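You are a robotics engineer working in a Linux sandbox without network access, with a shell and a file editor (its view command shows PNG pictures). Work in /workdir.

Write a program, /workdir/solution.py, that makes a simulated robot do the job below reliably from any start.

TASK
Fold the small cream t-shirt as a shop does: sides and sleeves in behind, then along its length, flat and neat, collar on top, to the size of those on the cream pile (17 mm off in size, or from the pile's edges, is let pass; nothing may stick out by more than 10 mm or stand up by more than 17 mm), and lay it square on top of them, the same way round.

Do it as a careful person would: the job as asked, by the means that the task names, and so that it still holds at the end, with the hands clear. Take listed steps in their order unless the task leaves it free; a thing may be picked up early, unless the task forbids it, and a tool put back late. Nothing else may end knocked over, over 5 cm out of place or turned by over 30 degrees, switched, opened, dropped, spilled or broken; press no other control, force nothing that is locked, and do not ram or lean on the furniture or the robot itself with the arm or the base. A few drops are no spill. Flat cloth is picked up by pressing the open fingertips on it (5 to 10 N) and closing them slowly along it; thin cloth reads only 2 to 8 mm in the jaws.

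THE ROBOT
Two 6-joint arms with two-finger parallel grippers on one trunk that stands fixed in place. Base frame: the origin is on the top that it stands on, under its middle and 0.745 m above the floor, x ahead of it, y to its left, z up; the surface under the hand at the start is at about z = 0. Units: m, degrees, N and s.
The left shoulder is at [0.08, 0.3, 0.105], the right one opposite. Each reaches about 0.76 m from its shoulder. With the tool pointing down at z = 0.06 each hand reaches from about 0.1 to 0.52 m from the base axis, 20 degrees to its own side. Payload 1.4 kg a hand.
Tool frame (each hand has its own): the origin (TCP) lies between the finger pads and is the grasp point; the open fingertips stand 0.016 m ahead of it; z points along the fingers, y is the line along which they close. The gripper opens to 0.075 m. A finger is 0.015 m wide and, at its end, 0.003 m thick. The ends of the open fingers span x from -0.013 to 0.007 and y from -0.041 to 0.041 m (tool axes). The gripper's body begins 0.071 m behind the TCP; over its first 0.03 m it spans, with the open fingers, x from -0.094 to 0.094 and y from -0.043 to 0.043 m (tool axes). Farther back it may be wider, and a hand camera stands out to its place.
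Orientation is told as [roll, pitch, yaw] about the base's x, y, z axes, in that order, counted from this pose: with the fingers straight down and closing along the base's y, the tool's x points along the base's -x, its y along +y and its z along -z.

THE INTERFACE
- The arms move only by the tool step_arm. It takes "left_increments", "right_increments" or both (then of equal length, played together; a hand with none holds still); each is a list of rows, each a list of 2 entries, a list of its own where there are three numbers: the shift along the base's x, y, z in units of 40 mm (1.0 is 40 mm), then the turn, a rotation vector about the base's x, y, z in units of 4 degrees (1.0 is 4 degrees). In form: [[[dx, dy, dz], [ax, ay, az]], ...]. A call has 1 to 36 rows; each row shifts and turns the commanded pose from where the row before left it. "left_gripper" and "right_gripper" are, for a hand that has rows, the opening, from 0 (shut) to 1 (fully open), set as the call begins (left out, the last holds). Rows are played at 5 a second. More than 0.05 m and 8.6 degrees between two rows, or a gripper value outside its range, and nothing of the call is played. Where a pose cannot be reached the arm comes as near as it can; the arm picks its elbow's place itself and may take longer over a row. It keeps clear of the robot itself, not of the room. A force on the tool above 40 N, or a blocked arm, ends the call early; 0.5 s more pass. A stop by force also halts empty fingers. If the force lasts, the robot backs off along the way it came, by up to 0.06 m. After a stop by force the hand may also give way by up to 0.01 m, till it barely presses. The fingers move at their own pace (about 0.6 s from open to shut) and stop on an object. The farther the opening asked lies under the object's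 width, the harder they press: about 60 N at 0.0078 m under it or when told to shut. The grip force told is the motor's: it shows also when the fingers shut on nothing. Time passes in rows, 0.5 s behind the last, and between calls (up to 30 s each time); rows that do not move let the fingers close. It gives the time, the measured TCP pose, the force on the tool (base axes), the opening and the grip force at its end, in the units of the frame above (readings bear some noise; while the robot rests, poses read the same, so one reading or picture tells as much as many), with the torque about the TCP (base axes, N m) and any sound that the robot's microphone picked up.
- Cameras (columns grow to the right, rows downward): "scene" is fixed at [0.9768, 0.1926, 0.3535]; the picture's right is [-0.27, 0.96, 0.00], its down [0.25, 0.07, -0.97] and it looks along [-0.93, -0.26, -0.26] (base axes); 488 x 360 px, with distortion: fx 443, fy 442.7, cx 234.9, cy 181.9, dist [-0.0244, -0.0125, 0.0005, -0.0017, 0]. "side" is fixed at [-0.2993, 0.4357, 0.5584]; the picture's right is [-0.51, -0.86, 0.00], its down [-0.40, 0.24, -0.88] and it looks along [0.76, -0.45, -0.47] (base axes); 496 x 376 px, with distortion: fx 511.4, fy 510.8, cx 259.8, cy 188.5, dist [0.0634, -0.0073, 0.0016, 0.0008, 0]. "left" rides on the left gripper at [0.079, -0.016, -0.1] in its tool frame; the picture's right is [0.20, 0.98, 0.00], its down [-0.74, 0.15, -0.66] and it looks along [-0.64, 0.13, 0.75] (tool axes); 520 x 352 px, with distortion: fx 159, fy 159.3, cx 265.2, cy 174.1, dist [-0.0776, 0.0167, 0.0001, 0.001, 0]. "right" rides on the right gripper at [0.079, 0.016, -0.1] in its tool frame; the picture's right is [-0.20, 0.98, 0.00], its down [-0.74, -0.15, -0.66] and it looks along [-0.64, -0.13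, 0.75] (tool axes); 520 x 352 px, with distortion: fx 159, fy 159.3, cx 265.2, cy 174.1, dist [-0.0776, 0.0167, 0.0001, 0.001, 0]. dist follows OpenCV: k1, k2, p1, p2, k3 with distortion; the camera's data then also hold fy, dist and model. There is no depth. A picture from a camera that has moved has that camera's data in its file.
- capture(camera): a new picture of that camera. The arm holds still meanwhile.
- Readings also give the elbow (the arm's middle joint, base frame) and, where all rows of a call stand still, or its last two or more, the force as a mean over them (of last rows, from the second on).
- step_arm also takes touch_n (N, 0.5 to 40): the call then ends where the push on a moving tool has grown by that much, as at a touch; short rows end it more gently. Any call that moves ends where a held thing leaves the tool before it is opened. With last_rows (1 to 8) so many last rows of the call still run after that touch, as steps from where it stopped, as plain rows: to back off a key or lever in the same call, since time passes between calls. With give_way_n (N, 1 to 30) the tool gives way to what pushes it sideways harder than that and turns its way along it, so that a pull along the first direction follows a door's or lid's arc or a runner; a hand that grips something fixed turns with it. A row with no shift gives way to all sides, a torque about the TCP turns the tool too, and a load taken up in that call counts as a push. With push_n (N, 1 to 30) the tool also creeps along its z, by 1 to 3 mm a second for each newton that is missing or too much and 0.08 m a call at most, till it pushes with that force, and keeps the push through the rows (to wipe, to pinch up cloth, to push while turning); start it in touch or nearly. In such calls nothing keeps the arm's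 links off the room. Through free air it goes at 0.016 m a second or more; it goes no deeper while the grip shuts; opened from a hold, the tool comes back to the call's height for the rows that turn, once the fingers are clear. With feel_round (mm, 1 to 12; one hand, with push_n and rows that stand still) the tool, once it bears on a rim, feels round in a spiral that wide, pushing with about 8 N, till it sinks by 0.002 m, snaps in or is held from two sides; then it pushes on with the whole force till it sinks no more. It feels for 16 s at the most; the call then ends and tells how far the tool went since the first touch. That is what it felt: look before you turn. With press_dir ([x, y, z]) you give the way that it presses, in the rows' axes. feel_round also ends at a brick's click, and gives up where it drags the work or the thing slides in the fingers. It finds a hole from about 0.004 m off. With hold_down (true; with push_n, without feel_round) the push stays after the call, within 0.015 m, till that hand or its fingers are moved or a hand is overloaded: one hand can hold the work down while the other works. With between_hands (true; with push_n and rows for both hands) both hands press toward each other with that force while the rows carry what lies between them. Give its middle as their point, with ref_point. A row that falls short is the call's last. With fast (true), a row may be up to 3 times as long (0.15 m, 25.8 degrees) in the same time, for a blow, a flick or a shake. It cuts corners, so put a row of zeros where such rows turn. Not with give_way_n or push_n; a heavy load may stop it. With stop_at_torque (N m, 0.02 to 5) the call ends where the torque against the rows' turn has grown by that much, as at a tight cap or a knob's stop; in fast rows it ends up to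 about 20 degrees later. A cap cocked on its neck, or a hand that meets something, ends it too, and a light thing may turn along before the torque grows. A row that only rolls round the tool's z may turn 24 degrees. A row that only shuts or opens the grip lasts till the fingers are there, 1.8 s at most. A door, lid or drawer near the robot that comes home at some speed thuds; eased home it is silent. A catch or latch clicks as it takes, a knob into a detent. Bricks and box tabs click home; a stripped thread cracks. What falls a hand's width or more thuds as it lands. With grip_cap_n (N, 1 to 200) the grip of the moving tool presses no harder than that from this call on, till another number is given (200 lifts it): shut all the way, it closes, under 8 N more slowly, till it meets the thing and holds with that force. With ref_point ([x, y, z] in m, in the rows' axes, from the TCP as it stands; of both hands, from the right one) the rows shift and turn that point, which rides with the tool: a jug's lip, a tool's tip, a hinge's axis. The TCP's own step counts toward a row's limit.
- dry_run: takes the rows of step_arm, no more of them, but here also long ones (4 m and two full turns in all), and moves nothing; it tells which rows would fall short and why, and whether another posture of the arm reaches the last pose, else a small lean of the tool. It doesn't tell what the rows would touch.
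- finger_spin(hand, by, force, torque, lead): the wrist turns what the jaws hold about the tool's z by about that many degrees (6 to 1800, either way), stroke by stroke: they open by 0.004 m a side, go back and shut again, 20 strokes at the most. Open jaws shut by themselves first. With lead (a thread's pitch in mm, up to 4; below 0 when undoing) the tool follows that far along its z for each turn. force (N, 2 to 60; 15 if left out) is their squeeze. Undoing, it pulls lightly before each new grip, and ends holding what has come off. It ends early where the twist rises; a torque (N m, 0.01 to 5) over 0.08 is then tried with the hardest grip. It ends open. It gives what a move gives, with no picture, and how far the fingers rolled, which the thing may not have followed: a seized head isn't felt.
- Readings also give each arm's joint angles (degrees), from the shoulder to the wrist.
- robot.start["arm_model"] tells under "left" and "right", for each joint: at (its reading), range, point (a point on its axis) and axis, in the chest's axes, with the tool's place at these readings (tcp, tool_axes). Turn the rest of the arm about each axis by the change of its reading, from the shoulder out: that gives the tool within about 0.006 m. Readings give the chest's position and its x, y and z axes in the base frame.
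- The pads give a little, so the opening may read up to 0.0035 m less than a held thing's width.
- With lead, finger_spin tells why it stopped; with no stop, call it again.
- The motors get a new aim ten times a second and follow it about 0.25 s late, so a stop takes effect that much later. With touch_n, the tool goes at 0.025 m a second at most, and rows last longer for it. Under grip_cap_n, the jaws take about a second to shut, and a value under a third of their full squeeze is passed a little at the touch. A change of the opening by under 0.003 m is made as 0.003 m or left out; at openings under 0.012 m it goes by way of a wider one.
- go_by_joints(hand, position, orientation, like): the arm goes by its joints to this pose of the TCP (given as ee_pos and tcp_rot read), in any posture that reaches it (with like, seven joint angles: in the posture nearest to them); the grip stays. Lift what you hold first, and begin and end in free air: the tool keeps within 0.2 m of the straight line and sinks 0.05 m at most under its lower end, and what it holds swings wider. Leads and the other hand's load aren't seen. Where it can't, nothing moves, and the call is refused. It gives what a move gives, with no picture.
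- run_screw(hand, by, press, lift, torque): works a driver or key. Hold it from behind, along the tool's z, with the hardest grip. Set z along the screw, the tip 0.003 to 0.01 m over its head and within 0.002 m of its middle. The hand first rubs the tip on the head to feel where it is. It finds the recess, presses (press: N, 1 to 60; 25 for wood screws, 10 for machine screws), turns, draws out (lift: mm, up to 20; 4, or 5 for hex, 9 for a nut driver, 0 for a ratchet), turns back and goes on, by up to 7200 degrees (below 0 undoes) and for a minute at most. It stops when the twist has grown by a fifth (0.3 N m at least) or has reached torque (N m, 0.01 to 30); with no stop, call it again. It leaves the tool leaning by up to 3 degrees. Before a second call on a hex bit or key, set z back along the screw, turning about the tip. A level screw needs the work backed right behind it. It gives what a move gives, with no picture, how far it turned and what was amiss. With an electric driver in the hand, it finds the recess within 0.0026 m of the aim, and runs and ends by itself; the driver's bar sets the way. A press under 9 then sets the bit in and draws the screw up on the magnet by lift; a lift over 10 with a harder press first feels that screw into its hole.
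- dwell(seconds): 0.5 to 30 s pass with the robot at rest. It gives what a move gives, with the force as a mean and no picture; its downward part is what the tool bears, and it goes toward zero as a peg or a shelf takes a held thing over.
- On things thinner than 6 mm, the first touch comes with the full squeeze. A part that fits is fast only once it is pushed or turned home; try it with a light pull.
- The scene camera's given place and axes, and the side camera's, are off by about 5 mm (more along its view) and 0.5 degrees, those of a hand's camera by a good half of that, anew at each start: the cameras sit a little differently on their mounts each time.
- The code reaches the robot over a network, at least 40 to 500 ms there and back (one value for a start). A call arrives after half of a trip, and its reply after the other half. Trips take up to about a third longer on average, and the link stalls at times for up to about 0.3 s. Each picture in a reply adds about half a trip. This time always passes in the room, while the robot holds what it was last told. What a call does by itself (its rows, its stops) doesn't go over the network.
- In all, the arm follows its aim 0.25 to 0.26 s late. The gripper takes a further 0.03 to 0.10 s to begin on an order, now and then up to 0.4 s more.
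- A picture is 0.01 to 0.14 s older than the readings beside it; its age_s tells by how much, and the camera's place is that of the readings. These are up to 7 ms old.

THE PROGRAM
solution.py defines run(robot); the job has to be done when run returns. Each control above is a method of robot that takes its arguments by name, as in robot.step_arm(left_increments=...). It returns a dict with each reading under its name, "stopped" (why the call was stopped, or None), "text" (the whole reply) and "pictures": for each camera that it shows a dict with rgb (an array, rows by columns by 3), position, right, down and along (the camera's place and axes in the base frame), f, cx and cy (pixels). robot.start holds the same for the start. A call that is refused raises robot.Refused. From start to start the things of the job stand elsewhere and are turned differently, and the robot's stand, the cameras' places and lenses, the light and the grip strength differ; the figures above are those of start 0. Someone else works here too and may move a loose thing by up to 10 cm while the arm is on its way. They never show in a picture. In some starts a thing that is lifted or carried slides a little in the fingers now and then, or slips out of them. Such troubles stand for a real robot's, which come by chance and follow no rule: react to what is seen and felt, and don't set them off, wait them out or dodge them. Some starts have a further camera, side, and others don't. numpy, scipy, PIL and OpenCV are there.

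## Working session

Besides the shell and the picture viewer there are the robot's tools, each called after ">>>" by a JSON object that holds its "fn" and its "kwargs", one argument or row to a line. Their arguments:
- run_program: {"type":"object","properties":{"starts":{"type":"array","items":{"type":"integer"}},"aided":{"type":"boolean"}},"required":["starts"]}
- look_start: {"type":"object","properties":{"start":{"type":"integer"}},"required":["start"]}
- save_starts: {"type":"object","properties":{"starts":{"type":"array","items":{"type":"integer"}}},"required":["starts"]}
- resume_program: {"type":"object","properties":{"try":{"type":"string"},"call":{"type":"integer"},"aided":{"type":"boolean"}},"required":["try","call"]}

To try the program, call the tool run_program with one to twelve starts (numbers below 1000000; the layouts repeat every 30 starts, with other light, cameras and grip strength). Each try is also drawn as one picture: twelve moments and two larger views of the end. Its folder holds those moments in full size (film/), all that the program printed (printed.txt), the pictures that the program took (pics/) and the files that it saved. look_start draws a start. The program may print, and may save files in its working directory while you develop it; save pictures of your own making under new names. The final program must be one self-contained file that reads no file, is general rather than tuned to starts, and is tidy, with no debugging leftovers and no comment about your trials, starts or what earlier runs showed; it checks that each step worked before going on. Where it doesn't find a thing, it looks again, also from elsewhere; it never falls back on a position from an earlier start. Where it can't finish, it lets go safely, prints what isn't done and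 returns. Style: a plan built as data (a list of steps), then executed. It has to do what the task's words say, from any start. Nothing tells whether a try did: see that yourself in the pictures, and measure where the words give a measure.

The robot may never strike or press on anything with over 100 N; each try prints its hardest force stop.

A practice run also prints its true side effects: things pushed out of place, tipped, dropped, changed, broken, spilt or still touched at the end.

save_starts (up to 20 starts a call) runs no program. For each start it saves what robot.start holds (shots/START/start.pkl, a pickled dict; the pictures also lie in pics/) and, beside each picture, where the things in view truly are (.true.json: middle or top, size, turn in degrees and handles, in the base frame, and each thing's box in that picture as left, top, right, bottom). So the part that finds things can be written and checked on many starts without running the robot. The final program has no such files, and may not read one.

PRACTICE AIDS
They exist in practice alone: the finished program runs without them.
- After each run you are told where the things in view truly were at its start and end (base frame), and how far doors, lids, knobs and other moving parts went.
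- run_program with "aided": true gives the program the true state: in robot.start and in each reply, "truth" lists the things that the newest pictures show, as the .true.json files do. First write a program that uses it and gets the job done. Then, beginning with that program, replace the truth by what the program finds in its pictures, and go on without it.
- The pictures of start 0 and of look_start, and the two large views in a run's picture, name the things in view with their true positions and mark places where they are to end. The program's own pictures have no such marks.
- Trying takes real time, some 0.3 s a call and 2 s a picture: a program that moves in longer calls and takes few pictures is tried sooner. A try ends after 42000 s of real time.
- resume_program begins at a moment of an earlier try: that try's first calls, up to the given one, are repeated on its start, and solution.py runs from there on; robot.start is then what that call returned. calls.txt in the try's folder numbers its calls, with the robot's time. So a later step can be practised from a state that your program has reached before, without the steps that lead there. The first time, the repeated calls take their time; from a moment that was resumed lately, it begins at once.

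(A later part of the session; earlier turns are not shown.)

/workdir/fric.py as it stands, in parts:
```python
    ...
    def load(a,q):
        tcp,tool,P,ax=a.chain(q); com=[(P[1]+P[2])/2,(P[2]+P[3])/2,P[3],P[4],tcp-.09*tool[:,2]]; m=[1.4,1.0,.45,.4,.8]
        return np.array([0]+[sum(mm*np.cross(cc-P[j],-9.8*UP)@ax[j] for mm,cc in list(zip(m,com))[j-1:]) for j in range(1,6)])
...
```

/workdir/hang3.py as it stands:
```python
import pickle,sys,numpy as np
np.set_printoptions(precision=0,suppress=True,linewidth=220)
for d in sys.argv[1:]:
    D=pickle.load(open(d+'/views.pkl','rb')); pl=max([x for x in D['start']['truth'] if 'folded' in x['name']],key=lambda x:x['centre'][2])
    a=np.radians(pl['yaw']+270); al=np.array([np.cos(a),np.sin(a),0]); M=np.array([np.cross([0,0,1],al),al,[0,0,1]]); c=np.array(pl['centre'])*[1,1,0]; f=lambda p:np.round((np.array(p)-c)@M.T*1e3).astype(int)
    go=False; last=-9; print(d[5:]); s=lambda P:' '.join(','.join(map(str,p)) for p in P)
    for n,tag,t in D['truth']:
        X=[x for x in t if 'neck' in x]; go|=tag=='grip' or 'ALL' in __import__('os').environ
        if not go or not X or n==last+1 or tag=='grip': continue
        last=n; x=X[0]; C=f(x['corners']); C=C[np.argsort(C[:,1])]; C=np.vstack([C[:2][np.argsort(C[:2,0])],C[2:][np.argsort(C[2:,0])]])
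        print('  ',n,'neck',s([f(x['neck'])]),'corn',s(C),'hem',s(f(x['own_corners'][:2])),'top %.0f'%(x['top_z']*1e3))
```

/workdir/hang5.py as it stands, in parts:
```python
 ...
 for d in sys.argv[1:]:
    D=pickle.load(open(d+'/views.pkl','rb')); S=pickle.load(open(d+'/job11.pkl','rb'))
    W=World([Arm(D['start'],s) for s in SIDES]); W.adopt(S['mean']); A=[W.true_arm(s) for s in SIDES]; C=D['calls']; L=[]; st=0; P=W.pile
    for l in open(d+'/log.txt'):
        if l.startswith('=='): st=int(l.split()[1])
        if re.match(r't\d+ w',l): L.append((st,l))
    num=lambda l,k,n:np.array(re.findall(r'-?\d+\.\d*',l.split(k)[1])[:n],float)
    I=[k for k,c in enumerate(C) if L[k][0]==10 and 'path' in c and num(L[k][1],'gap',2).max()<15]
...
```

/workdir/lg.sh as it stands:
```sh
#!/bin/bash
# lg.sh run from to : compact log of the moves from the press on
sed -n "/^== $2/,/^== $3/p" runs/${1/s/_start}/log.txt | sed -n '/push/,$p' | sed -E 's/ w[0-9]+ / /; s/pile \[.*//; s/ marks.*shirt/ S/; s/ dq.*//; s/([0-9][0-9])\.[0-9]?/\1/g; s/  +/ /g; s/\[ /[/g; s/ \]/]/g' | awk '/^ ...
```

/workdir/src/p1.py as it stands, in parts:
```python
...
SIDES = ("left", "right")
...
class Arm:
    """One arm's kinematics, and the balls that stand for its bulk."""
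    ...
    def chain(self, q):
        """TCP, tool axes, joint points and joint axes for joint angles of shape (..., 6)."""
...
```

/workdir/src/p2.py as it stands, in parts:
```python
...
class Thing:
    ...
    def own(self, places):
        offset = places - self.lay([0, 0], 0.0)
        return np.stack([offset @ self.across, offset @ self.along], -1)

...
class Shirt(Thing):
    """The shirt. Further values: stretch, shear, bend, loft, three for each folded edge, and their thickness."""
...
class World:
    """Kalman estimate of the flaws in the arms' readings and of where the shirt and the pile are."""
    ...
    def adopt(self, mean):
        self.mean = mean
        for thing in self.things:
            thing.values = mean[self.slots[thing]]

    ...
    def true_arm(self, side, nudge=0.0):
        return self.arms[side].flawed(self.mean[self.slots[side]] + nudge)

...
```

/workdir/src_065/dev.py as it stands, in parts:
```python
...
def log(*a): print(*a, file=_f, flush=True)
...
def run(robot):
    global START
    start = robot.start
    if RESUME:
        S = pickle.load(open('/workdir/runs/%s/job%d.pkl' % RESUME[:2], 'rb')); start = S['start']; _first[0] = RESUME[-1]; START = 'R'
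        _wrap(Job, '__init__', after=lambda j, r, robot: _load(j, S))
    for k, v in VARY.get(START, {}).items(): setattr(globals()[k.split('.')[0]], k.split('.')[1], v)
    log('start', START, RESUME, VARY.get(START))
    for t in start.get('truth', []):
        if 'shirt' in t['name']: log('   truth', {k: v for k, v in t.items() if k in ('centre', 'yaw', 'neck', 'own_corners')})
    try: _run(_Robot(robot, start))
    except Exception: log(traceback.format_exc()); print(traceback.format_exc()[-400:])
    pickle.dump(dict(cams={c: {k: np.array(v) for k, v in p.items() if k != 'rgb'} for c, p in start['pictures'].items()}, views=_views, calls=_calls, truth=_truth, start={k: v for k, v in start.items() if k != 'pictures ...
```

View /workdir/v/t.jpg

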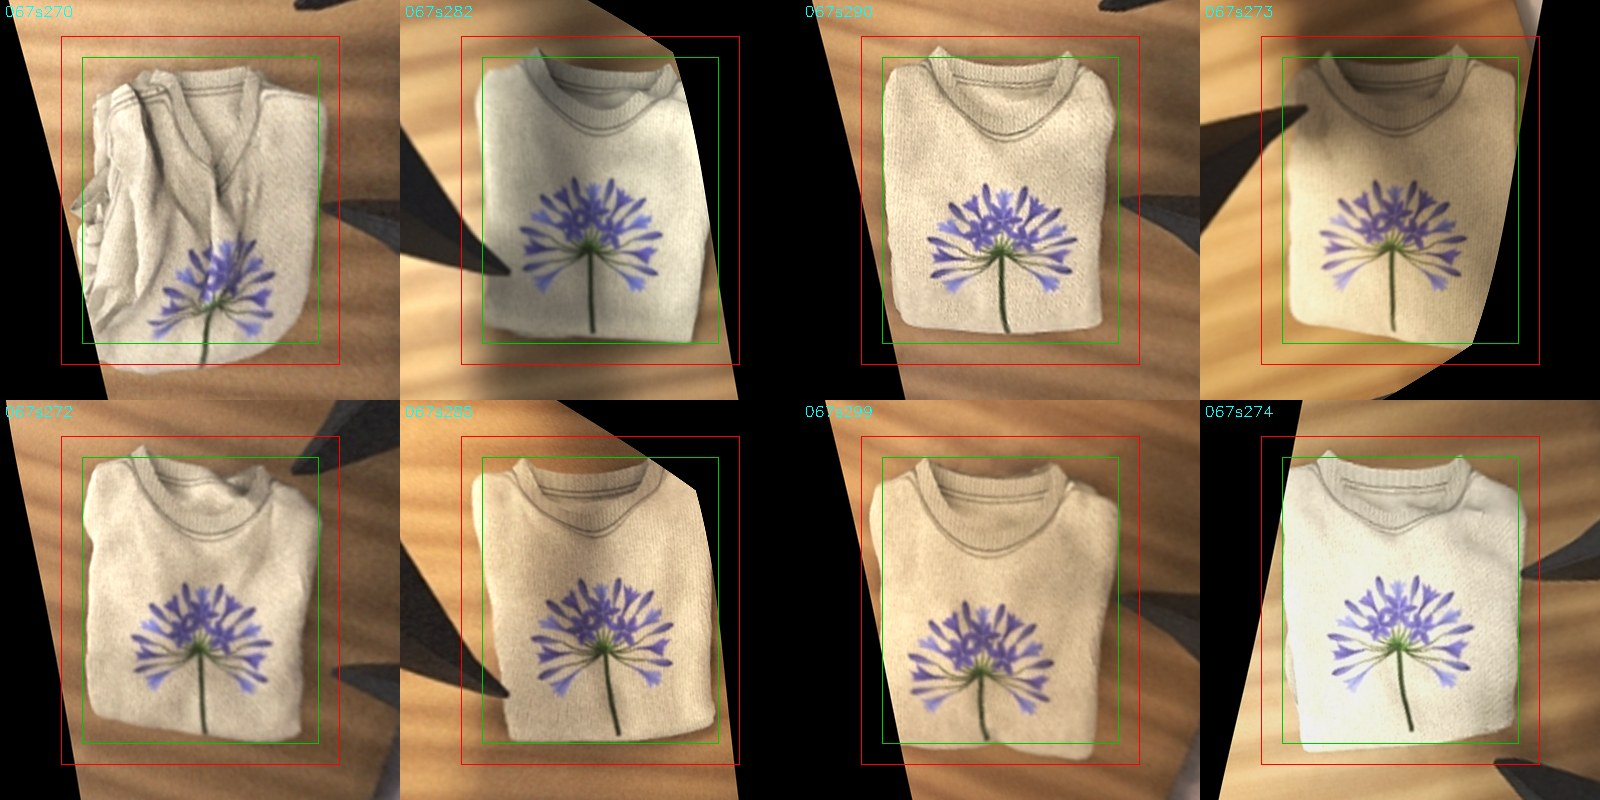

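```bash
cd /workdir && export OMP_NUM_THREADS=1 OPENBLAS_NUM_THREADS=1 && ./lg.sh 067s270 1 3 170; echo; ./lg.sh 067s270 3 5 170; python crop.py v/t.jpg 4 400 067s270:fold:0 067s270:fold:1 067s270:fold:2 067s270:fold:3
```

```text
t32 n8 push=7.0 tips [174 71 0.8] [544 94 10] gap [45 45] Fz 9.3 0.6 
 fit15 l [87] tip own [-89 37] z2.5 S [135 160 1.4] 
 fit16 r [97] tip own [-75 408] z11 S [134 160 1.4] 
t39 n6 push=7.0 open=0.0 tips [174 73 2.5] [555 104 7.5] gap [3.2 0.] Fz 7.9 6.6 
t41 n5 push=7.0 open=0.045 tips [174 73 2.6] [554 113 10] gap [3.2 45] Fz 7.4 6.9 
t42 n5 push=10 tips [174 73 2.6] [556 114 9.6] gap [3.2 45] Fz 7.9 8.7 
t46 n6 push=10 open=0.0 tips [175 73 2.7] [559 111 6.7] gap [3.2 1.6] Fz 6.0 8.8 
t47 n3 tips [175 73 2.7] [559 111 7.] gap [3.2 1.6] Fz 5.6 8.3 
t49 n3 tips [175 76 11] [559 110 8.2] gap [3.2 1.6] Fz -1.5 4.9 
t52 n13 tips [168 250 181] [529 209 75] gap [3.2 1.6] Fz -2.0 0.4  miss [-2.1 -0.2 1.2] [-25 -16 -55]
t54 n5 tips [171 250 177] [557 228 156] gap [3.2 1.6] Fz 0.3 -0.7  miss [1.1 -0.1 -2.4] [2.6 2.6 26]
t56 n8 tips [171 172 101] [556 168 51] gap [3.2 1.6] Fz 0.1 0.5  miss [-1.1 -0.3 -0.6] [-0.3 -5.6 -24]
t61 n17 tips [184 -92 20] [559 -18 23] gap [3.2 1.6] Fz -0.3 -0.5  miss [2. 2.7 3.] [-0.8 -2.1 2.2]
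t62 n3 open=0.028 tips [180 -98 20] [560 -18 24] gap [28 27] Fz 0.4 0.4 
t64 n7 tips [170 -97 93] [545 -43 97] gap [28 27] Fz 0.9 -1.9  miss [-1.2 2.9 -5.5] [7.1 -0.7 5.6]
== 2 check the first side call 36
t70 n12 open=0.075 tips [324 112 149] [364 -100 151] gap [74 75] Fz 1.0 1.2  miss [-1.2 0.9 1.] [-0.9 0.4 3.5]
 fit17 l [93] tip own [111 214] z157 S [135 -36 10] [0.9 -10 30 -2.9 0. 0. 0. 97 70 1.1 2.8] 
 fit18 r [97] tip own [-109 220] z157 S [132 -33 10] [-6.7 -11 28 -4.6 0. 0. 0. 97 67 0.1 2.3] 
== 3 fold the other side in behind call 41
== 10 lay it on the pile call 148
t260 n19 open=0.075 tips [528 -198 160] [498 -317 120] gap [74 74] Fz -1.0 0.6  miss [0.8 0.4 25] [-2.6 -3.4 -15]
 fit71 l [100] tip own [-241 -62] z151 S [560 51 6.9] [0. -66 11 0.9 23 1.5 0.2 -3.] 
 fit72 r [100] tip own [-360 -107] z117 S [560 51 6.9] [-0. -72 11 1. 24 1.5 0.2 -3.1] 
t263 n4 open=0.075 tips [505 -197 103] [479 -314 113] gap [74 74] Fz -0.7 1.6  miss [1.4 -1.8 -2.7] [1.7 1.5 3.1]
 fit73 l [100] tip own [-239 -84] z103 S [560 51 6.9] [-0. -72 11 1.1 24 1.5 0.2 -3.1] 
 fit74 r [100] tip own [-353 -125] z113 S [560 51 6.9] [-0. -73 11 1.1 24 1.5 0.2 -3.1] 
t267 n13 open=0.06 tips [538 158 73] [554 -57 97] gap [59 59] Fz -0.9 -0.4  miss [-0.9 0.9 -14] [-1. 1.1 9.9]
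 fit75 l [74] tip own [108 -5.9] z80 S [560 51 6.3] [-0. -155 13 1. 24 1. 0.2 -4.2] 
 fit76 r [84] tip own [-108 -18] z99 S [561 51 6.5] [-0. -185 13 1.1 24 1.1 0.3 -3.3] 
t270 n7 tips [542 148 64] [556 -47 51] gap [59 59] Fz 1.2 0.9  miss [-0.2 1.9 11] [1.8 -0.5 -1.1]
t272 n5 tips [543 146 33] [552 -47 30] gap [59 59] Fz 0.6 3.2  miss [1.2 -0.4 -0.4] [-2.2 0.2 -3.1]
t274 n8 push=3.0 tips [545 145 32] [551 -47 30] gap [59 59] Fz 2.8 3.1 
t277 n9 push=3.0 tips [550 107 31] [552 -7.7 29] gap [59 59] Fz 1.6 1.3 
t278 n2 push=3.0 tips [551 96 31] [550 3.3 29] gap [59 59] Fz 3.5 2.8 
t279 n3 push=3.0 tips [551 95 31] [551 3.7 28] gap [59 59] Fz 2.8 2.6 
t281 n3 open=0.036 tips [550 97 21] [547 -1. 19] gap [35 35] Fz 1.2 0.1 
t282 n3 open=0.018 tips [546 104 15] [547 -5.6 13] gap [16 17] Fz 0.4 0.2 
t284 n3 open=0.0 tips [546 107 13] [547 -10 10] gap [6.8 4.9] Fz 2.0 0.1 
t285 n3 tips [545 103 12] [547 -9.3 11] gap [6.8 4.9] Fz 2.6 1.0 
t287 n3 tips [545 103 12] [547 -9.5 15] gap [6.8 4.9] Fz 1.3 -0.2 
t290 n9 tips [541 103 121] [545 -8.1 116] gap [6.6 4.9] Fz -1.6 -0.3  miss [-4.1 5.5 -8.6] [1.5 -1.3 -12]
t294 n15 tips [449 -111 180] [431 -219 173] gap [6.6 4.9] Fz -0.8 0.3  miss [-0.2 2.4 9.6] [-2. -1.9 2.1]
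 fit83 r [100] tip own [-255 -159] z174 S [560 51 6.5] [-0. -207 13 1.2 25 1.1 0.4 -3.3] 
t298 n8 tips [519 -202 158] [495 -303 167] gap [6.6 4.9] Fz -1.2 -1.5  miss [0.5 -0.5 -2.9] [0.4 0.5 7.7]
t300 n6 tips [502 -211 120] [480 -311 108] gap [6.6 4.9] Fz -0.7 0.5  miss [-0.3 -2. 5.9] [1.5 0.2 -5.8]
t303 n9 tips [460 -207 63] [431 -309 67] gap [6.6 4.9] Fz 0.8 0.4  miss [3.5 -1.1 -7.2] [-3.1 -0.8 -3.1]
t305 n3 tips [457 -204 66] [435 -309 73] gap [6.6 4.9] Fz 0.3 -0.1  miss [0.7 1.8 -4.8] [1.2 -0.8 2.7]
t308 n5 tips [479 -209 76] [461 -311 68] gap [6.6 4.9] Fz -0.6 -1.3  miss [-5.3 -1.1 12] [-0.7 -0.4 4.6]
t310 n4 tips [484 -210 69] [463 -311 66] gap [6.6 4.9] Fz 0.7 0.1  miss [-0.1 -1.5 5.] [1.8 -0.5 2.]
t312 n3 open=0.038 tips [486 -211 71] [463 -311 65] gap [37 4.9] Fz 0.3 0.0 
t314 n7 tips [492 -149 109] [463 -311 65] gap [37 4.9] Fz 0.1 0.0  miss [1.3 0.8 -21] [0.2 -0. 0.1]
t317 n8 tips [481 -207 103] [463 -311 65] gap [37 4.9] Fz 0.2 -0.5  miss [-3.1 2.5 15] [0. -0.1 -0.]
t320 n9 push=3.0 tips [483 -209 84] [463 -311 65] gap [37 4.9] Fz 1.1 0.4 
t321 n3 open=0.038 tips [483 -209 84] [464 -311 65] gap [37 38] Fz 1.7 -0.4 
t324 n7 tips [483 -209 84] [459 -360 126] gap [37 38] Fz 1.0 -0.7  miss [0. 0. 0.] [-0.9 1.7 -9.]
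t326 n3 tips [483 -209 86] [457 -361 127] gap [37 38] Fz 0.0 -1.5 
t327 n4 tips [484 -209 136] [458 -360 126] gap [37 38] Fz -1.7 1.2  miss [0.1 0.4 7.2] [0.4 0.5 -1.3]
== 11 press it flat call 207
t331 n14 open=0.045 tips [366 248 180] [487 -218 127] gap [44 44] Fz 0.0 0.3  miss [-1.5 -2.3 -14] [0.7 0.4 -3.3]
t332 n5 tips [370 253 196] [482 -219 69] gap [44 44] Fz -1.5 2.2  miss [-0.5 2.8 1.6] [-4.4 -0.4 10]
t334 n5 push=7.0 tips [370 253 196] [484 -219 59] gap [44 44] Fz -0.8 6.2 
t335 n2 push=7.0 open=0.055 tips [370 253 196] [483 -220 59] gap [44 54] Fz -2.0 4.6 
t336 n2 push=7.0 open=0.065 tips [370 253 196] [481 -220 59] gap [44 64] Fz -0.6 3.9 
t338 n2 push=7.0 open=0.075 tips [370 253 196] [481 -220 58] gap [44 74] Fz -0.7 4.1 
t339 n3 tips [370 253 196] [489 -218 67] gap [44 74] Fz -0.9 -0.3 
t340 n3 tips [371 252 193] [498 -222 97] gap [44 75] Fz 1.1 -0.8  miss [0.5 1.3 -1.] [6.8 -3.7 -3.6]
t342 n1 open=0.045 tips [372 252 193] [496 -220 97] gap [44 45] Fz 0.5 -0.6 
t344 n7 tips [370 249 196] [476 -307 51] gap [44 44] Fz -0.8 2.9  miss [-0.7 -1.1 2.1] [-4.4 1.2 -7.2]
t346 n5 push=7.0 tips [370 249 196] [475 -307 49] gap [44 44] Fz -1.0 7.1 
t347 n2 push=7.0 open=0.055 tips [370 249 196] [475 -308 49] gap [44 54] Fz -1.1 4.8 
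t348 n2 push=7.0 open=0.065 tips [370 249 196] [475 -308 49] gap [44 64] Fz -0.8 3.5 
t349 n2 push=7.0 open=0.075 tips [370 249 196] [476 -309 49] gap [44 74] Fz -0.7 4.7 
t351 n3 tips [370 249 196] [484 -308 56] gap [44 75] Fz -1.6 0.0 
t352 n3 tips [371 251 193] [493 -307 95] gap [44 75] Fz 0.5 -1.4  miss [0.2 0.3 -0.6] [4.3 2.2 -5.2]
t354 n1 open=0.045 tips [371 251 193] [491 -308 96] gap [44 45] Fz 0.9 -0.7 
t355 n5 tips [370 251 194] [526 -312 64] gap [44 45] Fz -1.4 0.9  miss [-0.2 0.4 -0.6] [0.9 -0.3 5.8]
t357 n5 push=7.0 tips [370 251 194] [528 -311 54] gap [44 44] Fz -0.7 7.0 
t358 n2 push=7.0 open=0.055 tips [370 251 194] [528 -312 54] gap [44 54] Fz -1.9 2.8 
t359 n2 push=7.0 open=0.065 tips [370 251 194] [530 -312 52] gap [44 64] Fz -1.2 4.1 
t361 n2 push=7.0 open=0.075 tips [370 251 194] [531 -313 51] gap [44 74] Fz -0.9 4.1 
t362 n3 tips [370 251 194] [535 -313 58] gap [44 74] Fz -1.0 -0.2 
t363 n3 tips [370 251 195] [533 -309 85] gap [44 74] Fz -1.9 0.6  miss [-0.4 0.2 1.] [1.3 3.7 -15]
t365 n1 open=0.045 tips [370 251 195] [533 -311 87] gap [44 44] Fz -1.4 0.4 
t367 n7 tips [372 250 195] [534 -224 71] gap [44 44] Fz 0.5 -1.1  miss [1.2 -0.5 0.4] [2. -2.1 12]
t369 n5 push=7.0 tips [372 250 195] [535 -223 60] gap [44 44] Fz 0.7 4.7 
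t370 n2 push=7.0 open=0.055 tips [372 250 195] [537 -223 59] gap [44 54] Fz 0.8 4.7 
t371 n2 push=7.0 open=0.065 tips [372 250 195] [540 -223 60] gap [44 65] Fz 1.7 1.8 
t372 n2 push=7.0 open=0.075 tips [372 250 195] [543 -223 60] gap [44 75] Fz 0.5 2.0 
t374 n3 tips [372 250 195] [545 -221 72] gap [44 75] Fz 0.8 -1.4 
t375 n3 tips [370 251 192] [538 -216 85] gap [44 75] Fz 1.0 0.4  miss [-1. 0. -2.3] [-3.5 3.1 -15]
t376 n1 open=0.045 tips [369 251 192] [541 -218 87] gap [44 45] Fz 1.3 0.6 
t383 n16 open=0.048 tips [371 250 197] [508 -314 137] gap [47 48] Fz -0.4 -1.2  miss [0. -0. 3.1] [8.5 -3.3 6.2]
t385 n5 tips [371 251 193] [491 -310 63] gap [47 48] Fz 0.6 0.7  miss [0.2 0.1 -0.9] [-8.4 0.5 4.2]
t387 n5 push=7.0 tips [371 251 193] [492 -309 51] gap [47 48] Fz 1.2 7.3 
t388 n3 tips [371 251 193] [494 -309 62] gap [47 48] Fz 1.5 -1.0 
t389 n3 tips [371 250 194] [501 -312 89] gap [47 48] Fz -1.1 -0.7  miss [0.6 -0.1 -0.] [-0.7 -1.1 -11]
t392 n7 tips [371 250 194] [504 -218 70] gap [47 48] Fz -0.8 0.6  miss [0.4 -0.3 -0.] [-2.4 0.3 11]
t394 n5 push=7.0 tips [371 250 194] [504 -219 55] gap [47 48] Fz -0.8 7.3 
t395 n3 tips [371 250 194] [506 -219 70] gap [47 48] Fz -0.5 -0.8 
t396 n3 tips [370 251 194] [507 -217 83] gap [47 48] Fz -1.4 -0.2  miss [-0.6 0.4 -0.1] [-1.8 1.3 -17]
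t398 n5 tips [370 250 194] [543 -223 67] gap [47 48] Fz -0.7 3.2  miss [-0.2 -0.5 -0.1] [-0. -1.2 8.1]
t400 n5 push=7.0 tips [371 250 194] [542 -224 61] gap [47 48] Fz -0.5 8.7 
t401 n3 tips [371 250 194] [546 -221 72] gap [47 48] Fz -0.2 -0.2 
t403 n3 tips [371 250 194] [544 -221 87] gap [47 48] Fz 0.3 1.5  miss [0.2 -0. -0.] [-2. -2.9 -13]
t405 n7 tips [371 251 194] [534 -315 68] gap [47 48] Fz -0.3 1.3  miss [0.4 0.5 -0.1] [-1.9 -2.3 9.8]
t407 n5 push=7.0 tips [371 251 194] [533 -316 57] gap [47 47] Fz 0.0 8.1 
t408 n3 tips [371 251 194] [536 -314 68] gap [47 48] Fz 0.2 -1.2 
t410 n3 tips [370 250 194] [538 -314 88] gap [47 48] Fz 0.1 -0.6  miss [-0.6 -0.2 -0.4] [-0.4 -2.7 -12]
t412 n5 tips [370 251 194] [573 -315 75] gap [47 48] Fz -0.8 0.0  miss [-0.7 0.2 -0.3] [3.2 -2.2 16]
t413 n5 push=7.0 tips [370 251 194] [575 -316 58] gap [47 48] Fz -1.8 6.4 
t415 n3 tips [370 251 194] [577 -313 77] gap [47 48] Fz -0.1 -0.7 
t416 n3 tips [372 251 195] [573 -312 90] gap [47 48] Fz 0.6 -0.5  miss [2. -0. 0.4] [0.7 -2.1 -10]
t418 n7 tips [370 251 194] [572 -229 70] gap [47 48] Fz 0.5 1.1  miss [-0.5 0.1 -0.3] [-4.3 -2.3 11]
t420 n5 push=7.0 tips [370 251 194] [573 -230 56] gap [47 48] Fz -0.2 7.5 
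t422 n3 tips [370 251 194] [575 -228 67] gap [47 48] Fz 0.3 -0.6 
t423 n3 tips [369 250 194] [577 -225 87] gap [47 48] Fz -1.6 -1.1  miss [-1.3 -0.5 -0.4] [-1.2 1.1 -13]
== 12 check how it lies call 275
t427 n16 open=0.075 tips [371 251 194] [576 -319 173] gap [74 75] Fz 1.5 -0.8  miss [0.5 0.5 -0.] [-1.4 -2. -4.8]
t430 n9 open=0.075 tips [370 250 193] [403 -308 193] gap [74 75] Fz 0.7 1.0  miss [-0.1 -0.3 -1.3] [0.4 0.1 9.]
 fit110 r [80] tip own [-54 83] z175 S [492 -266 359] [40 -225 8.1 1.6 20 8.1 3.8 -3.] 
 fit111 r [84] tip own [-47 -87] z194 S [492 -265 358] [40 -297 5.7 3.3 19 9.7 2.5 -3.9] 


t85 n8 push=7.0 tips [510 118 10] [159 63 6.8] gap [44 44] Fz 9.6 8.6 
 fit27 l [82] tip own [82 399] z6.9 S [134 -35 10] [-10 -17 37 -6.1 0. 0. 0. 98 62 -0.3 2.9] 
 fit28 r [69] tip own [93 44] z4.9 S [133 -35 10] [-10 -17 38 -6.1 0. 0. 0. 98 61 -0.2 3.] 
t87 n3 push=7.0 tips [518 107 6.9] [160 62 5.5] gap [44 44] Fz 3.7 9.1 
t89 n3 push=7.0 tips [518 107 6.8] [160 59 5.] gap [44 45] Fz 4.4 5.1 
t92 n6 push=7.0 open=0.0 tips [521 98 6.5] [162 57 4.5] gap [2.3 3.] Fz 10 7.6 
t93 n3 tips [517 101 10] [162 44 7.3] gap [2.3 3.] Fz 0.0 0.0 
t97 n13 tips [530 -9.9 110] [190 -116 175] gap [2.3 3.] Fz -0.3 0.7  miss [-6.1 -3.4 -15] [-1.9 -1.5 -3.9]
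t99 n8 tips [527 44 69] [177 -37 101] gap [2.3 3.] Fz 0.1 0.7  miss [-0.6 -0.8 -2.1] [-0.2 0.1 0.8]
t102 n9 tips [517 103 18] [163 45 19] gap [2.3 2.9] Fz 0.7 0.4  miss [-0.6 1.6 1.4] [0.3 0.3 2.8]
t108 n3 open=0.028 tips [517 103 18] [162 43 19] gap [28 27] Fz -0.1 -0.9 
t110 n7 tips [509 120 97] [150 60 92] gap [28 27] Fz -1.7 -1.2  miss [3.6 -0.9 1.7] [-0.7 1.5 -5.3]
== 4 check the second side call 62
t115 n15 open=0.075 tips [324 114 152] [366 -102 147] gap [75 75] Fz 0.3 0.0  miss [-0.1 2.8 4.1] [0.6 -2.1 -0.6]
 fit29 l [90] tip own [117 213] z154 S [138 -39 11] [-2.7 -14 47 4.9 99 77 -4.3 94 70 3.8 2.8] 
 fit30 r [92] tip own [-109 207] z148 S [139 -37 11] [-7.4 -22 58 5.5 102 76 -7.5 93 72 2.6 2.9] 
== 5 turn the hem in behind call 67
```

View /workdir/v/t.jpg

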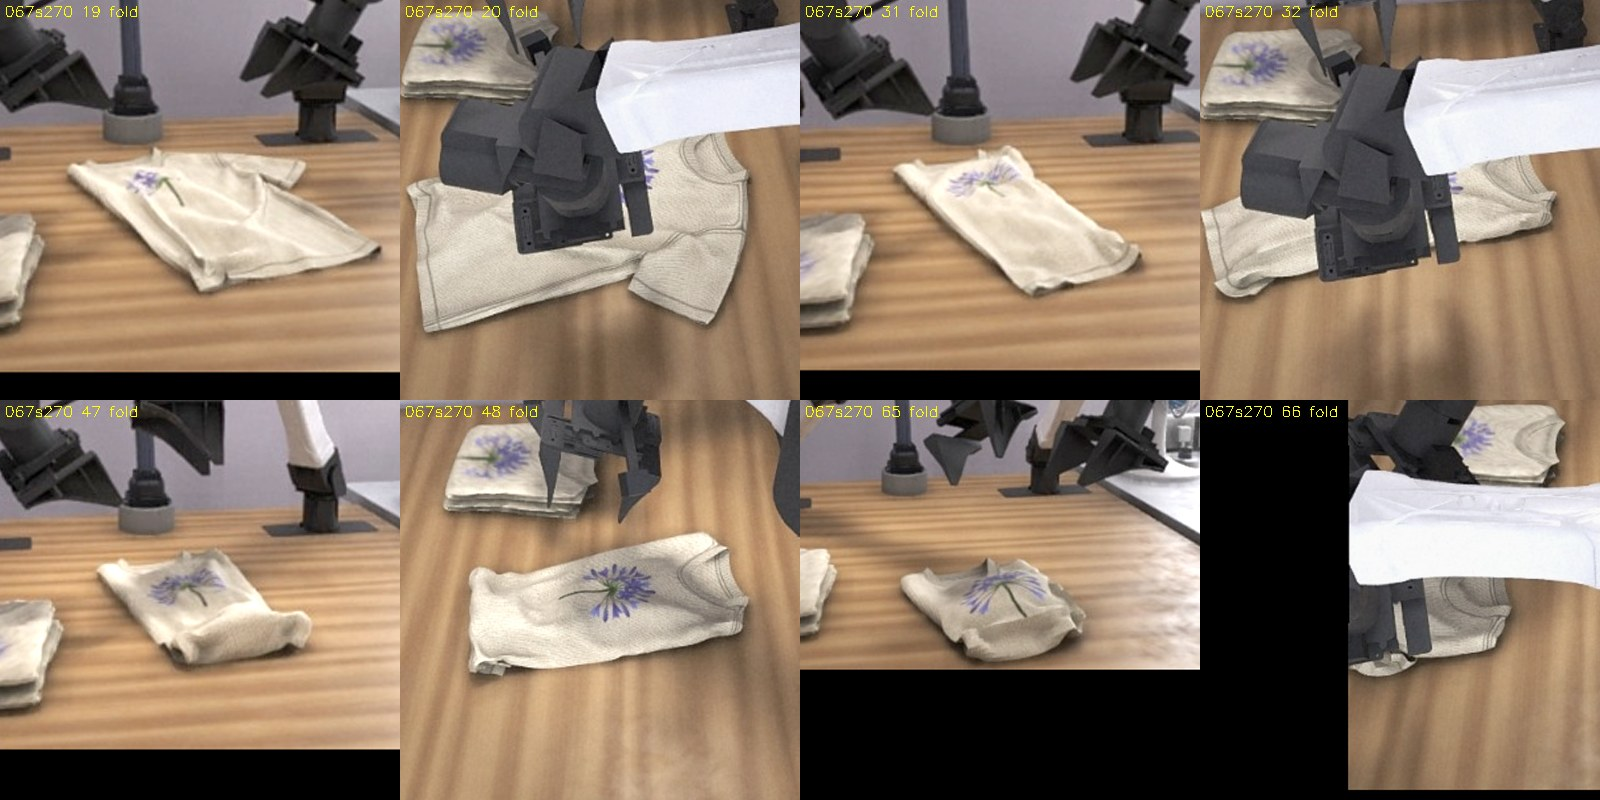

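```bash
cd /workdir && export OMP_NUM_THREADS=1 OPENBLAS_NUM_THREADS=1 && python hang3.py runs/067_start270 | head -14; H=.2 python crop.py v/t.jpg 5 340 067s270:held:0:scene 067s270:held:1:scene 067s270:held:3:scene 067s270:held:4:scene 067s270:held:-1:scene 067s270:gone:0:scene 067s270:gone:1:scene 067s270:pat:0:scene 067s270:pat:1:scene 067s270:pat:2:scene 067s270:held:0:side 067s270:held:1:side 067s270:held:3:side 067s270:gone:0:side 067s270:gone:1:side; cat tab.py
```

```text
067_start270
   79 neck 302,-44,64 corn 213,-13,89 398,-52,83 278,118,60 435,106,89 hem 349,21,85 372,30,121 top 146
   81 neck 95,-131,127 corn 2,-119,157 191,-118,142 43,16,115 196,37,146 hem 131,-62,147 148,-47,183 top 206
   84 neck 14,-55,108 corn -68,-56,157 108,-40,125 -51,75,100 104,107,99 hem 44,11,129 63,31,160 top 191
   86 neck 12,-76,71 corn -87,-62,104 103,-58,97 -61,91,59 96,93,67 hem 50,-5,93 52,13,122 top 150
   88 neck 6,-124,38 corn -87,-112,61 61,-135,44 -61,69,69 86,76,62 hem 52,-30,51 53,-31,65 top 105
   90 neck 5,-124,39 corn -88,-107,65 92,-104,47 -59,70,71 88,75,59 hem 53,-30,52 55,-33,67 top 104
   92 neck -1,-111,43 corn -93,-82,62 95,-89,45 -63,86,55 91,80,67 hem 49,-22,52 50,-13,78 top 102
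   94 neck -1,-111,43 corn -92,-80,60 95,-88,44 -63,86,54 91,85,66 hem 49,-19,50 49,-9,71 top 99
   96 neck -1,-110,43 corn -91,-79,60 94,-91,41 -63,87,54 90,87,64 hem 66,-18,47 57,-10,64 top 101
   98 neck 0,-110,43 corn -101,-77,48 94,-91,41 -63,88,56 91,87,63 hem 66,-17,45 53,-8,57 top 99
   100 neck 2,-110,43 corn -99,-79,47 104,-83,37 -64,92,48 90,107,61 hem 64,-10,47 58,4,63 top 98
   102 neck 3,-107,43 corn -101,-80,46 31,-108,43 -68,101,47 74,108,80 hem 63,-7,47 56,8,63 top 100
   104 neck 3,-107,43 corn -102,-80,45 32,-108,43 -68,101,47 71,111,68 hem 63,-7,48 58,7,61 top 98
# tab.py out cols size step run ... -> the work on the table at a check step, from above, both hands' views halved together
import sys; from top import *
np.set_printoptions(precision=0,suppress=True,linewidth=200)
out,cols,size,step=sys.argv[1],int(sys.argv[2]),int(sys.argv[3]),int(sys.argv[4]); ims=[]
for run in sys.argv[5:]:
    D=load(run); V=[d for d in D['views'] if d.get('at')==step][-2:]; P=Packet() if step>=8 else Shirt(); P.values=V[-1]['packet' if step>=8 else 'shirt']; h=.15 if step>=8 else .25; c=0 if step>=8 else .21
    g=np.stack(np.meshgrid(np.linspace(h,-h,size),np.linspace(c-h,c+h,size)),-1); im=np.zeros((size,size,3),np.uint8)
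    for d in V:
        v=mk(d); px=v.project(P.lay(g,.014 if step>=8 else .007)).astype(np.float32); a=cv2.remap(d['pic']['rgb'][:,:,::-1].copy(),px[...,0],px[...,1],cv2.INTER_CUBIC); m=g[...,0]*P.own(v.place)[0]>0
        im[m]=np.clip(a*(240/np.percentile(a,98)),0,255).astype(np.uint8)[m]
    f=lambda p:tuple(np.round((np.array(p)*[-1,1]+h)/(2*h)*size).astype(int).tolist()); L=.1145 if step>=8 else .22
    cv2.rectangle(im,f((-.0945,-L)),f((.0945,L)),(0,200,0),1); cv2.putText(im,run,(4,16),0,.5,(255,255,0),1); ims.append(im)
    S=[d for d in D['views'] if d.get('at')==4]; S=S[-1]['shirt']*1e3 if S else np.zeros(14)
    if step>=8: print(run,'strip',S[10:13],S[7:10],'packet w %.0f %.0f len %.0f'%(182+2e3*P.values[5],172+2e3*P.values[6],226+1e3*P.values[7]),P.values[8:]*1e3)
while len(ims)%cols: ims.append(0*ims[0])
cv2.imwrite(out,np.vstack([np.hstack(ims[i:i+cols]) for i in range(0,len(ims),cols)]),[1,88])
```

View /workdir/v/t.jpg

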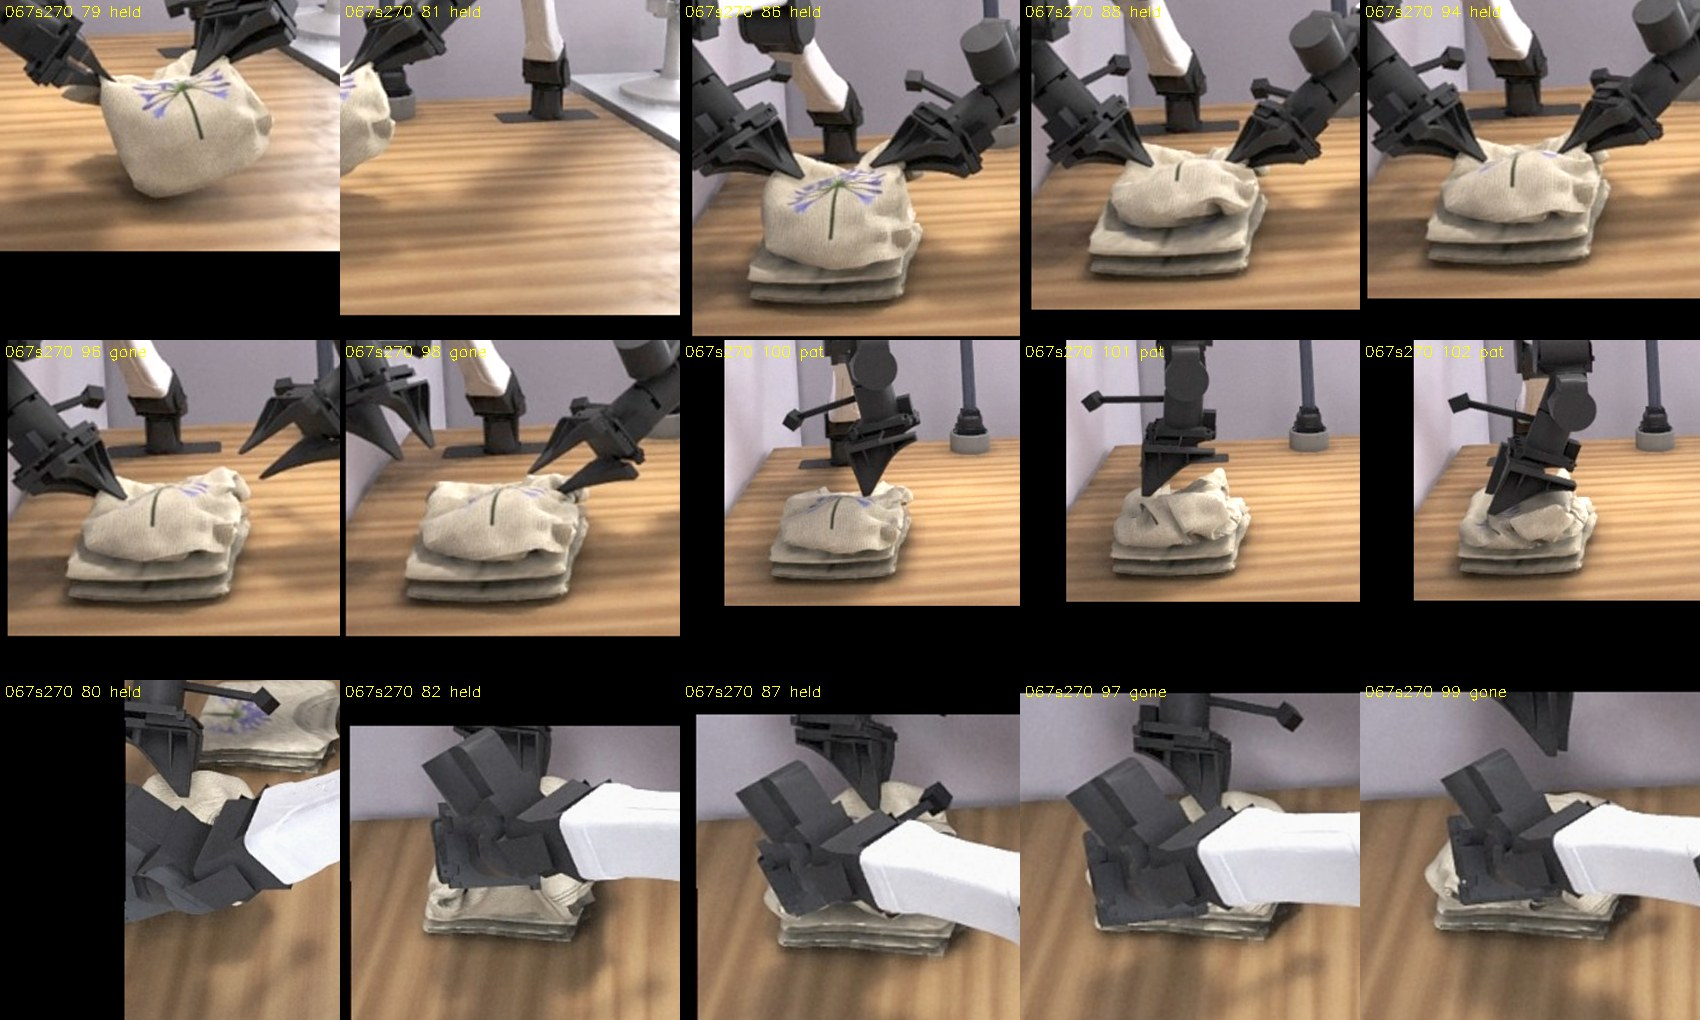

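```bash
cd /workdir && export OMP_NUM_THREADS=1 OPENBLAS_NUM_THREADS=1 && sed -n '/^== 1 /,/push/p' runs/067_start270/log.txt | sed -E 's/ marks.*//' | cut -c1-170; cat > p1st.py <<'E'
# first side pinch: each hand's attitude before the press, after it and after closing
import sys; from hang5 import *
step=int(sys.argv[1])
for d in sys.argv[2:]:
    D=pickle.load(open(d+'/views.pkl','rb')); S=pickle.load(open(d+'/job%d.pkl'%(step+2),'rb'))
    W=World([Arm(D['start'],s) for s in SIDES]); W.adopt(S['mean']); A=[W.true_arm(s) for s in SIDES]; C=D['calls']; L=[]; st=0
    for l in open(d+'/log.txt'):
        if l.startswith('=='): st=int(l.split()[1])
        if re.match(r't\d+ w',l): L.append((st,l))
    num=lambda l,k,n:np.array(re.findall(r'-?\d+\.\d*',l.split(k)[1])[:n],float)
    i=[k for k,(s,l) in enumerate(L) if s==step and 'push' in l][0]; j=[k for k,(s,l) in enumerate(L) if s==step and 'open=0.0 ' in l][0]
    sh=Shirt(); sh.values=[v for v in D['views'] if v.get('at')==step][0]['shirt']; o=[]
    T=num(L[i][1],'tips',6).reshape(2,3)/1e3
    for h in np.argsort(sh.own(T)[:,1]):
        out=sh.across*np.sign(sh.own(T[h])[0]); R=[A[h].chain(q[h])[1] for q in (C[i-1]['path'][-1],C[i-1]['q1'],C[j-1]['q1'],C[j]['q1'])]
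        mv=(num(L[j][1],'tips',6)-num(L[j-1][1],'tips',6)).reshape(2,3)[h]
        o.append('%s r%.2f sl%3.0f tilt %s F%4.1f mv%3.0f gap%.1f'%('LR'[h],np.linalg.norm((T[h]-A[h].points[0])[:2]),np.degrees(np.arccos(-R[2][2,2])),' '.join('%3.0f'%np.degrees(np.arcsin(r[2,1])*np.sign(r[:,1]@out)) for r in R),num(L[j-1][1],'Fz',2)[h],mv@out,num(L[j][1],'gap',2)[h]))
    print(d[5:].replace('_start','s'),' | '.join(o))
E
python p1st.py 1 runs/061_* runs/06[567]_*
```

```text
== 1 fold the side next to the pile in behind call 9
t21 w22 n28 open=0.045 tips [178.   69.3  53.4] [541.6  84.5  58.9] gap [45. 45.] Fz 0.7 -0.9 
      miss [-1.7  0.2  0.4] [-3.   1.1  5.9] dq [0.5 3.2]
   fit7 l [88.5] tip own [-80.9  46.5] z55.2
   fit8 r [100.] tip own [-83.8 400.3] z80.2
t24 w35 n7 tips [177.4  68.3  27.5] [543.2  81.6  13.5] gap [45. 45.] Fz 0.3 0.9 
      miss [-0.1 -0.4 -0.5] [  1.   -2.  -14.5] dq [0.4 2.5]
   fit9 l [85.7] tip own [-88.7  39.1] z28.3
   fit10 r [97.7] tip own [-87.2 406.7] z10.7
t26 w73 n4 tips [176.8  69.8  11. ] [544.6  84.5  10.9] gap [45. 45.] Fz 0.2 1.2 
      miss [-0.2  0.2  0. ] [ 2.8 -1.4 -0.1] dq [0.2 0.6]
   fit11 l [81.1] tip own [-88.9  38.3] z11.6
   fit12 r [95.6] tip own [-85.8 406.8] z10.1
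t29 w97 n6 tips [175.5  71.2  10.2] [542.   89.2  20.5] gap [45. 45.] Fz 1.1 -0.1 
      miss [-1.4  0.6 -0.8] [0.3 1.5 9.5] dq [0.4 1.1]
   fit13 l [82.1] tip own [-89.1  38.3] z10.8
   fit14 r [93.5] tip own [-79.5 403.6] z22.0
t32 w121 n8 push=7.0 tips [174.6  71.8   0.8] [544.5  94.4  10.3] gap [45.1 45. ] Fz 9.3 0.6 
061s150 L r0.26 sl 15 tilt   0   0   0   0 F 8.3 mv -2 gap3.2 | R r0.62 sl 46 tilt  -0  -0  -1  -2 F 6.0 mv -2 gap3.8
061s152 R r0.29 sl  2 tilt  -1  -1  -1  -2 F 9.9 mv -5 gap3.0 | L r0.53 sl 19 tilt   0   0   1   2 F 6.1 mv  3 gap2.7
061s156 R r0.58 sl 28 tilt   0  -0   0   0 F 6.8 mv  4 gap3.6 | L r0.39 sl  8 tilt   0   0  -0  -1 F 6.9 mv -5 gap2.9
061s157 R r0.55 sl 20 tilt   0  -0   0   0 F 7.7 mv  3 gap3.5 | L r0.38 sl  3 tilt  -1  -1  -1  -1 F 7.7 mv -2 gap3.0
061s161 R r0.56 sl 23 tilt   0  -1  -0   0 F 7.3 mv  3 gap3.1 | L r0.33 sl  1 tilt  -0  -0  -0  -1 F 8.7 mv -2 gap2.7
061s162 R r0.29 sl  2 tilt  -0  -0  -0  -1 F 8.4 mv -2 gap3.0 | L r0.57 sl 28 tilt   0   1   1   2 F 7.6 mv  1 gap3.3
061s164 R r0.57 sl 25 tilt   0   1   1   1 F 4.7 mv  3 gap3.3 | L r0.37 sl  2 tilt  -0  -0  -0  -1 F 9.5 mv -2 gap3.7
061s165 R r0.28 sl  1 tilt  -0  -1  -1  -1 F 8.6 mv -3 gap3.9 | L r0.54 sl 21 tilt   0   1   0   1 F 6.5 mv  2 gap2.9
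061s170 R r0.34 sl  3 tilt  -1  -1  -1  -2 F 8.0 mv -3 gap4.9 | L r0.53 sl 17 tilt   0   0   0   1 F 7.8 mv  2 gap3.8
061s172 R r0.56 sl 23 tilt   0  -0   0   1 F 8.6 mv  4 gap3.8 | L r0.40 sl  5 tilt  -1  -0  -0  -1 F 9.2 mv -2 gap3.2
061s178 R r0.57 sl 27 tilt  -0  -0   0   1 F 8.5 mv  3 gap4.2 | L r0.35 sl  1 tilt   0   0   0  -1 F 8.0 mv -5 gap3.9
061s179 R r0.33 sl  4 tilt  -1  -0  -1  -1 F 9.8 mv -4 gap4.8 | L r0.52 sl 17 tilt   0  -0   0   1 F 7.0 mv  4 gap3.5
065s180 R r0.38 sl 14 tilt  -0  -0  -0  -1 F 8.4 mv -4 gap3.4 | L r0.54 sl 19 tilt  -0  -0   0   0 F 8.4 mv  1 gap3.0
065s181 R r0.58 sl 35 tilt   0   1   1   2 F 4.8 mv  2 gap2.8 | L r0.42 sl 12 tilt  -0  -0  -0  -2 F 7.9 mv -5 gap3.8
065s182 R r0.29 sl  2 tilt  -0  -1  -1  -2 F 9.9 mv -4 gap4.0 | L r0.53 sl 19 tilt   0   0   1   1 F 7.8 mv  1 gap5.4
065s190 R r0.58 sl 27 tilt   0  -0  -0   1 F 7.6 mv  3 gap4.6 | L r0.35 sl  3 tilt   0   0   0  -0 F 7.9 mv -1 gap2.9
065s191 R r0.56 sl 25 tilt   0  -0   1   1 F 6.6 mv  2 gap5.1 | L r0.33 sl  2 tilt   0   0   0  -0 F 9.4 mv -2 gap2.9
065s192 R r0.29 sl  2 tilt  -1  -1  -1  -2 F 8.3 mv -3 gap4.6 | L r0.57 sl 29 tilt   0   1   2   3 F 8.5 mv  2 gap2.6
065s195 R r0.28 sl  1 tilt  -1  -1  -1  -3 F 9.1 mv -8 gap3.4 | L r0.54 sl 21 tilt   0   0   0   1 F 7.7 mv  2 gap2.8
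065s197 R r0.50 sl 11 tilt   0   0  -0   0 F 8.3 mv  1 gap4.6 | L r0.39 sl  1 tilt   0   0   0  -1 F 7.9 mv -6 gap3.0
065s199 R r0.52 sl 15 tilt   0   0   0   1 F 8.4 mv  3 gap3.6 | L r0.40 sl  7 tilt   0   0  -0  -1 F 7.2 mv -1 gap3.4
065s200 R r0.34 sl  2 tilt  -0  -0  -1  -2 F10.2 mv -6 gap3.2 | L r0.53 sl 18 tilt   0   0   0   1 F 8.2 mv  2 gap3.2
065s208 R r0.57 sl 26 tilt  -0   0   0   1 F 6.4 mv  2 gap3.5 | L r0.35 sl  2 tilt   0   0   0  -1 F 8.5 mv -2 gap3.1
065s209 R r0.34 sl  5 tilt  -1  -1  -1  -2 F 7.0 mv -2 gap4.3 | L r0.52 sl 16 tilt   0  -0   0   1 F 7.1 mv  3 gap3.6
066s210 R r0.38 sl  6 tilt  -1  -1  -1  -2 F 8.6 mv -5 gap4.0 | L r0.55 sl 44 tilt   0   1   2   2 F 4.3 mv  3 gap2.6
066s212 R r0.29 sl  2 tilt  -1  -1  -1  -2 F 8.8 mv -4 gap5.4 | L r0.53 sl 18 tilt   0   1   1   1 F 7.0 mv  1 gap3.0
066s222 R r0.30 sl  2 tilt  -1  -1  -1  -2 F 8.9 mv -4 gap4.3 | L r0.56 sl 26 tilt   1   0   0   1 F 8.5 mv  2 gap3.5
066s225 R r0.28 sl  1 tilt  -1  -1  -1  -2 F10.9 mv -5 gap3.8 | L r0.54 sl 21 tilt   0  -0   0   1 F 8.4 mv  1 gap2.7
066s230 R r0.34 sl  3 tilt  -1  -1  -1  -2 F 6.3 mv -2 gap5.6 | L r0.53 sl 17 tilt   0   0   0   1 F 8.2 mv  1 gap3.0
066s239 R r0.33 sl  4 tilt  -1  -1  -1  -2 F 7.5 mv -4 gap3.2 | L r0.52 sl 16 tilt   0   1   1   1 F 8.4 mv  0 gap2.7
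066s240 R r0.37 sl 13 tilt  -0  -0  -0  -1 F 9.4 mv -5 gap4.7 | L r0.54 sl 18 tilt  -0  -0  -0   0 F 7.7 mv  2 gap5.0
066s242 R r0.29 sl  2 tilt  -1  -1  -1  -2 F 9.1 mv -3 gap5.1 | L r0.53 sl 18 tilt   0   1   1   1 F 6.8 mv -0 gap3.0
066s255 R r0.28 sl  1 tilt  -1  -1  -1  -2 F 8.1 mv -4 gap4.2 | L r0.53 sl 21 tilt   1   0   0   1 F 6.8 mv  3 gap2.7
067s270 L r0.26 sl 16 tilt   0  -0   0  -0 F 9.3 mv -1 gap3.2 | R r0.62 sl 47 tilt  -1  -2  -3  -6 F 0.6 mv-10 gap0.0
067s272 R r0.29 sl  2 tilt  -0  -1  -1  -2 F 8.8 mv -4 gap3.4 | L r0.53 sl 19 tilt   0   1   1   1 F 7.3 mv  1 gap2.9
067s273 R r0.58 sl 26 tilt   0   0  -0   1 F 7.5 mv  2 gap3.2 | L r0.42 sl 10 tilt  -0  -0  -0  -1 F 6.8 mv -2 gap3.6
067s274 R r0.53 sl 18 tilt   0   1  -0   1 F 7.8 mv  1 gap3.4 | L r0.34 sl  2 tilt  -1  -0  -1  -2 F 8.4 mv -1 gap3.4
067s282 R r0.29 sl  2 tilt  -0  -0  -0  -1 F 7.4 mv -3 gap3.5 | L r0.57 sl 27 tilt   0   1   1   2 F 7.4 mv  1 gap4.5
067s285 R r0.28 sl  0 tilt  -0  -0  -0  -1 F 9.5 mv -4 gap4.8 | L r0.54 sl 21 tilt   0   1   1   2 F 7.0 mv  1 gap3.2
067s290 R r0.34 sl  2 tilt  -1  -1  -1  -2 F 8.9 mv -3 gap3.2 | L r0.52 sl 17 tilt   0  -1  -0   0 F 6.0 mv  3 gap3.6
067s299 R r0.33 sl  4 tilt  -1  -1  -1  -2 F 6.6 mv -4 gap3.4 | L r0.53 sl 17 tilt   0   0   1   1 F 7.5 mv  0 gap2.7
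```

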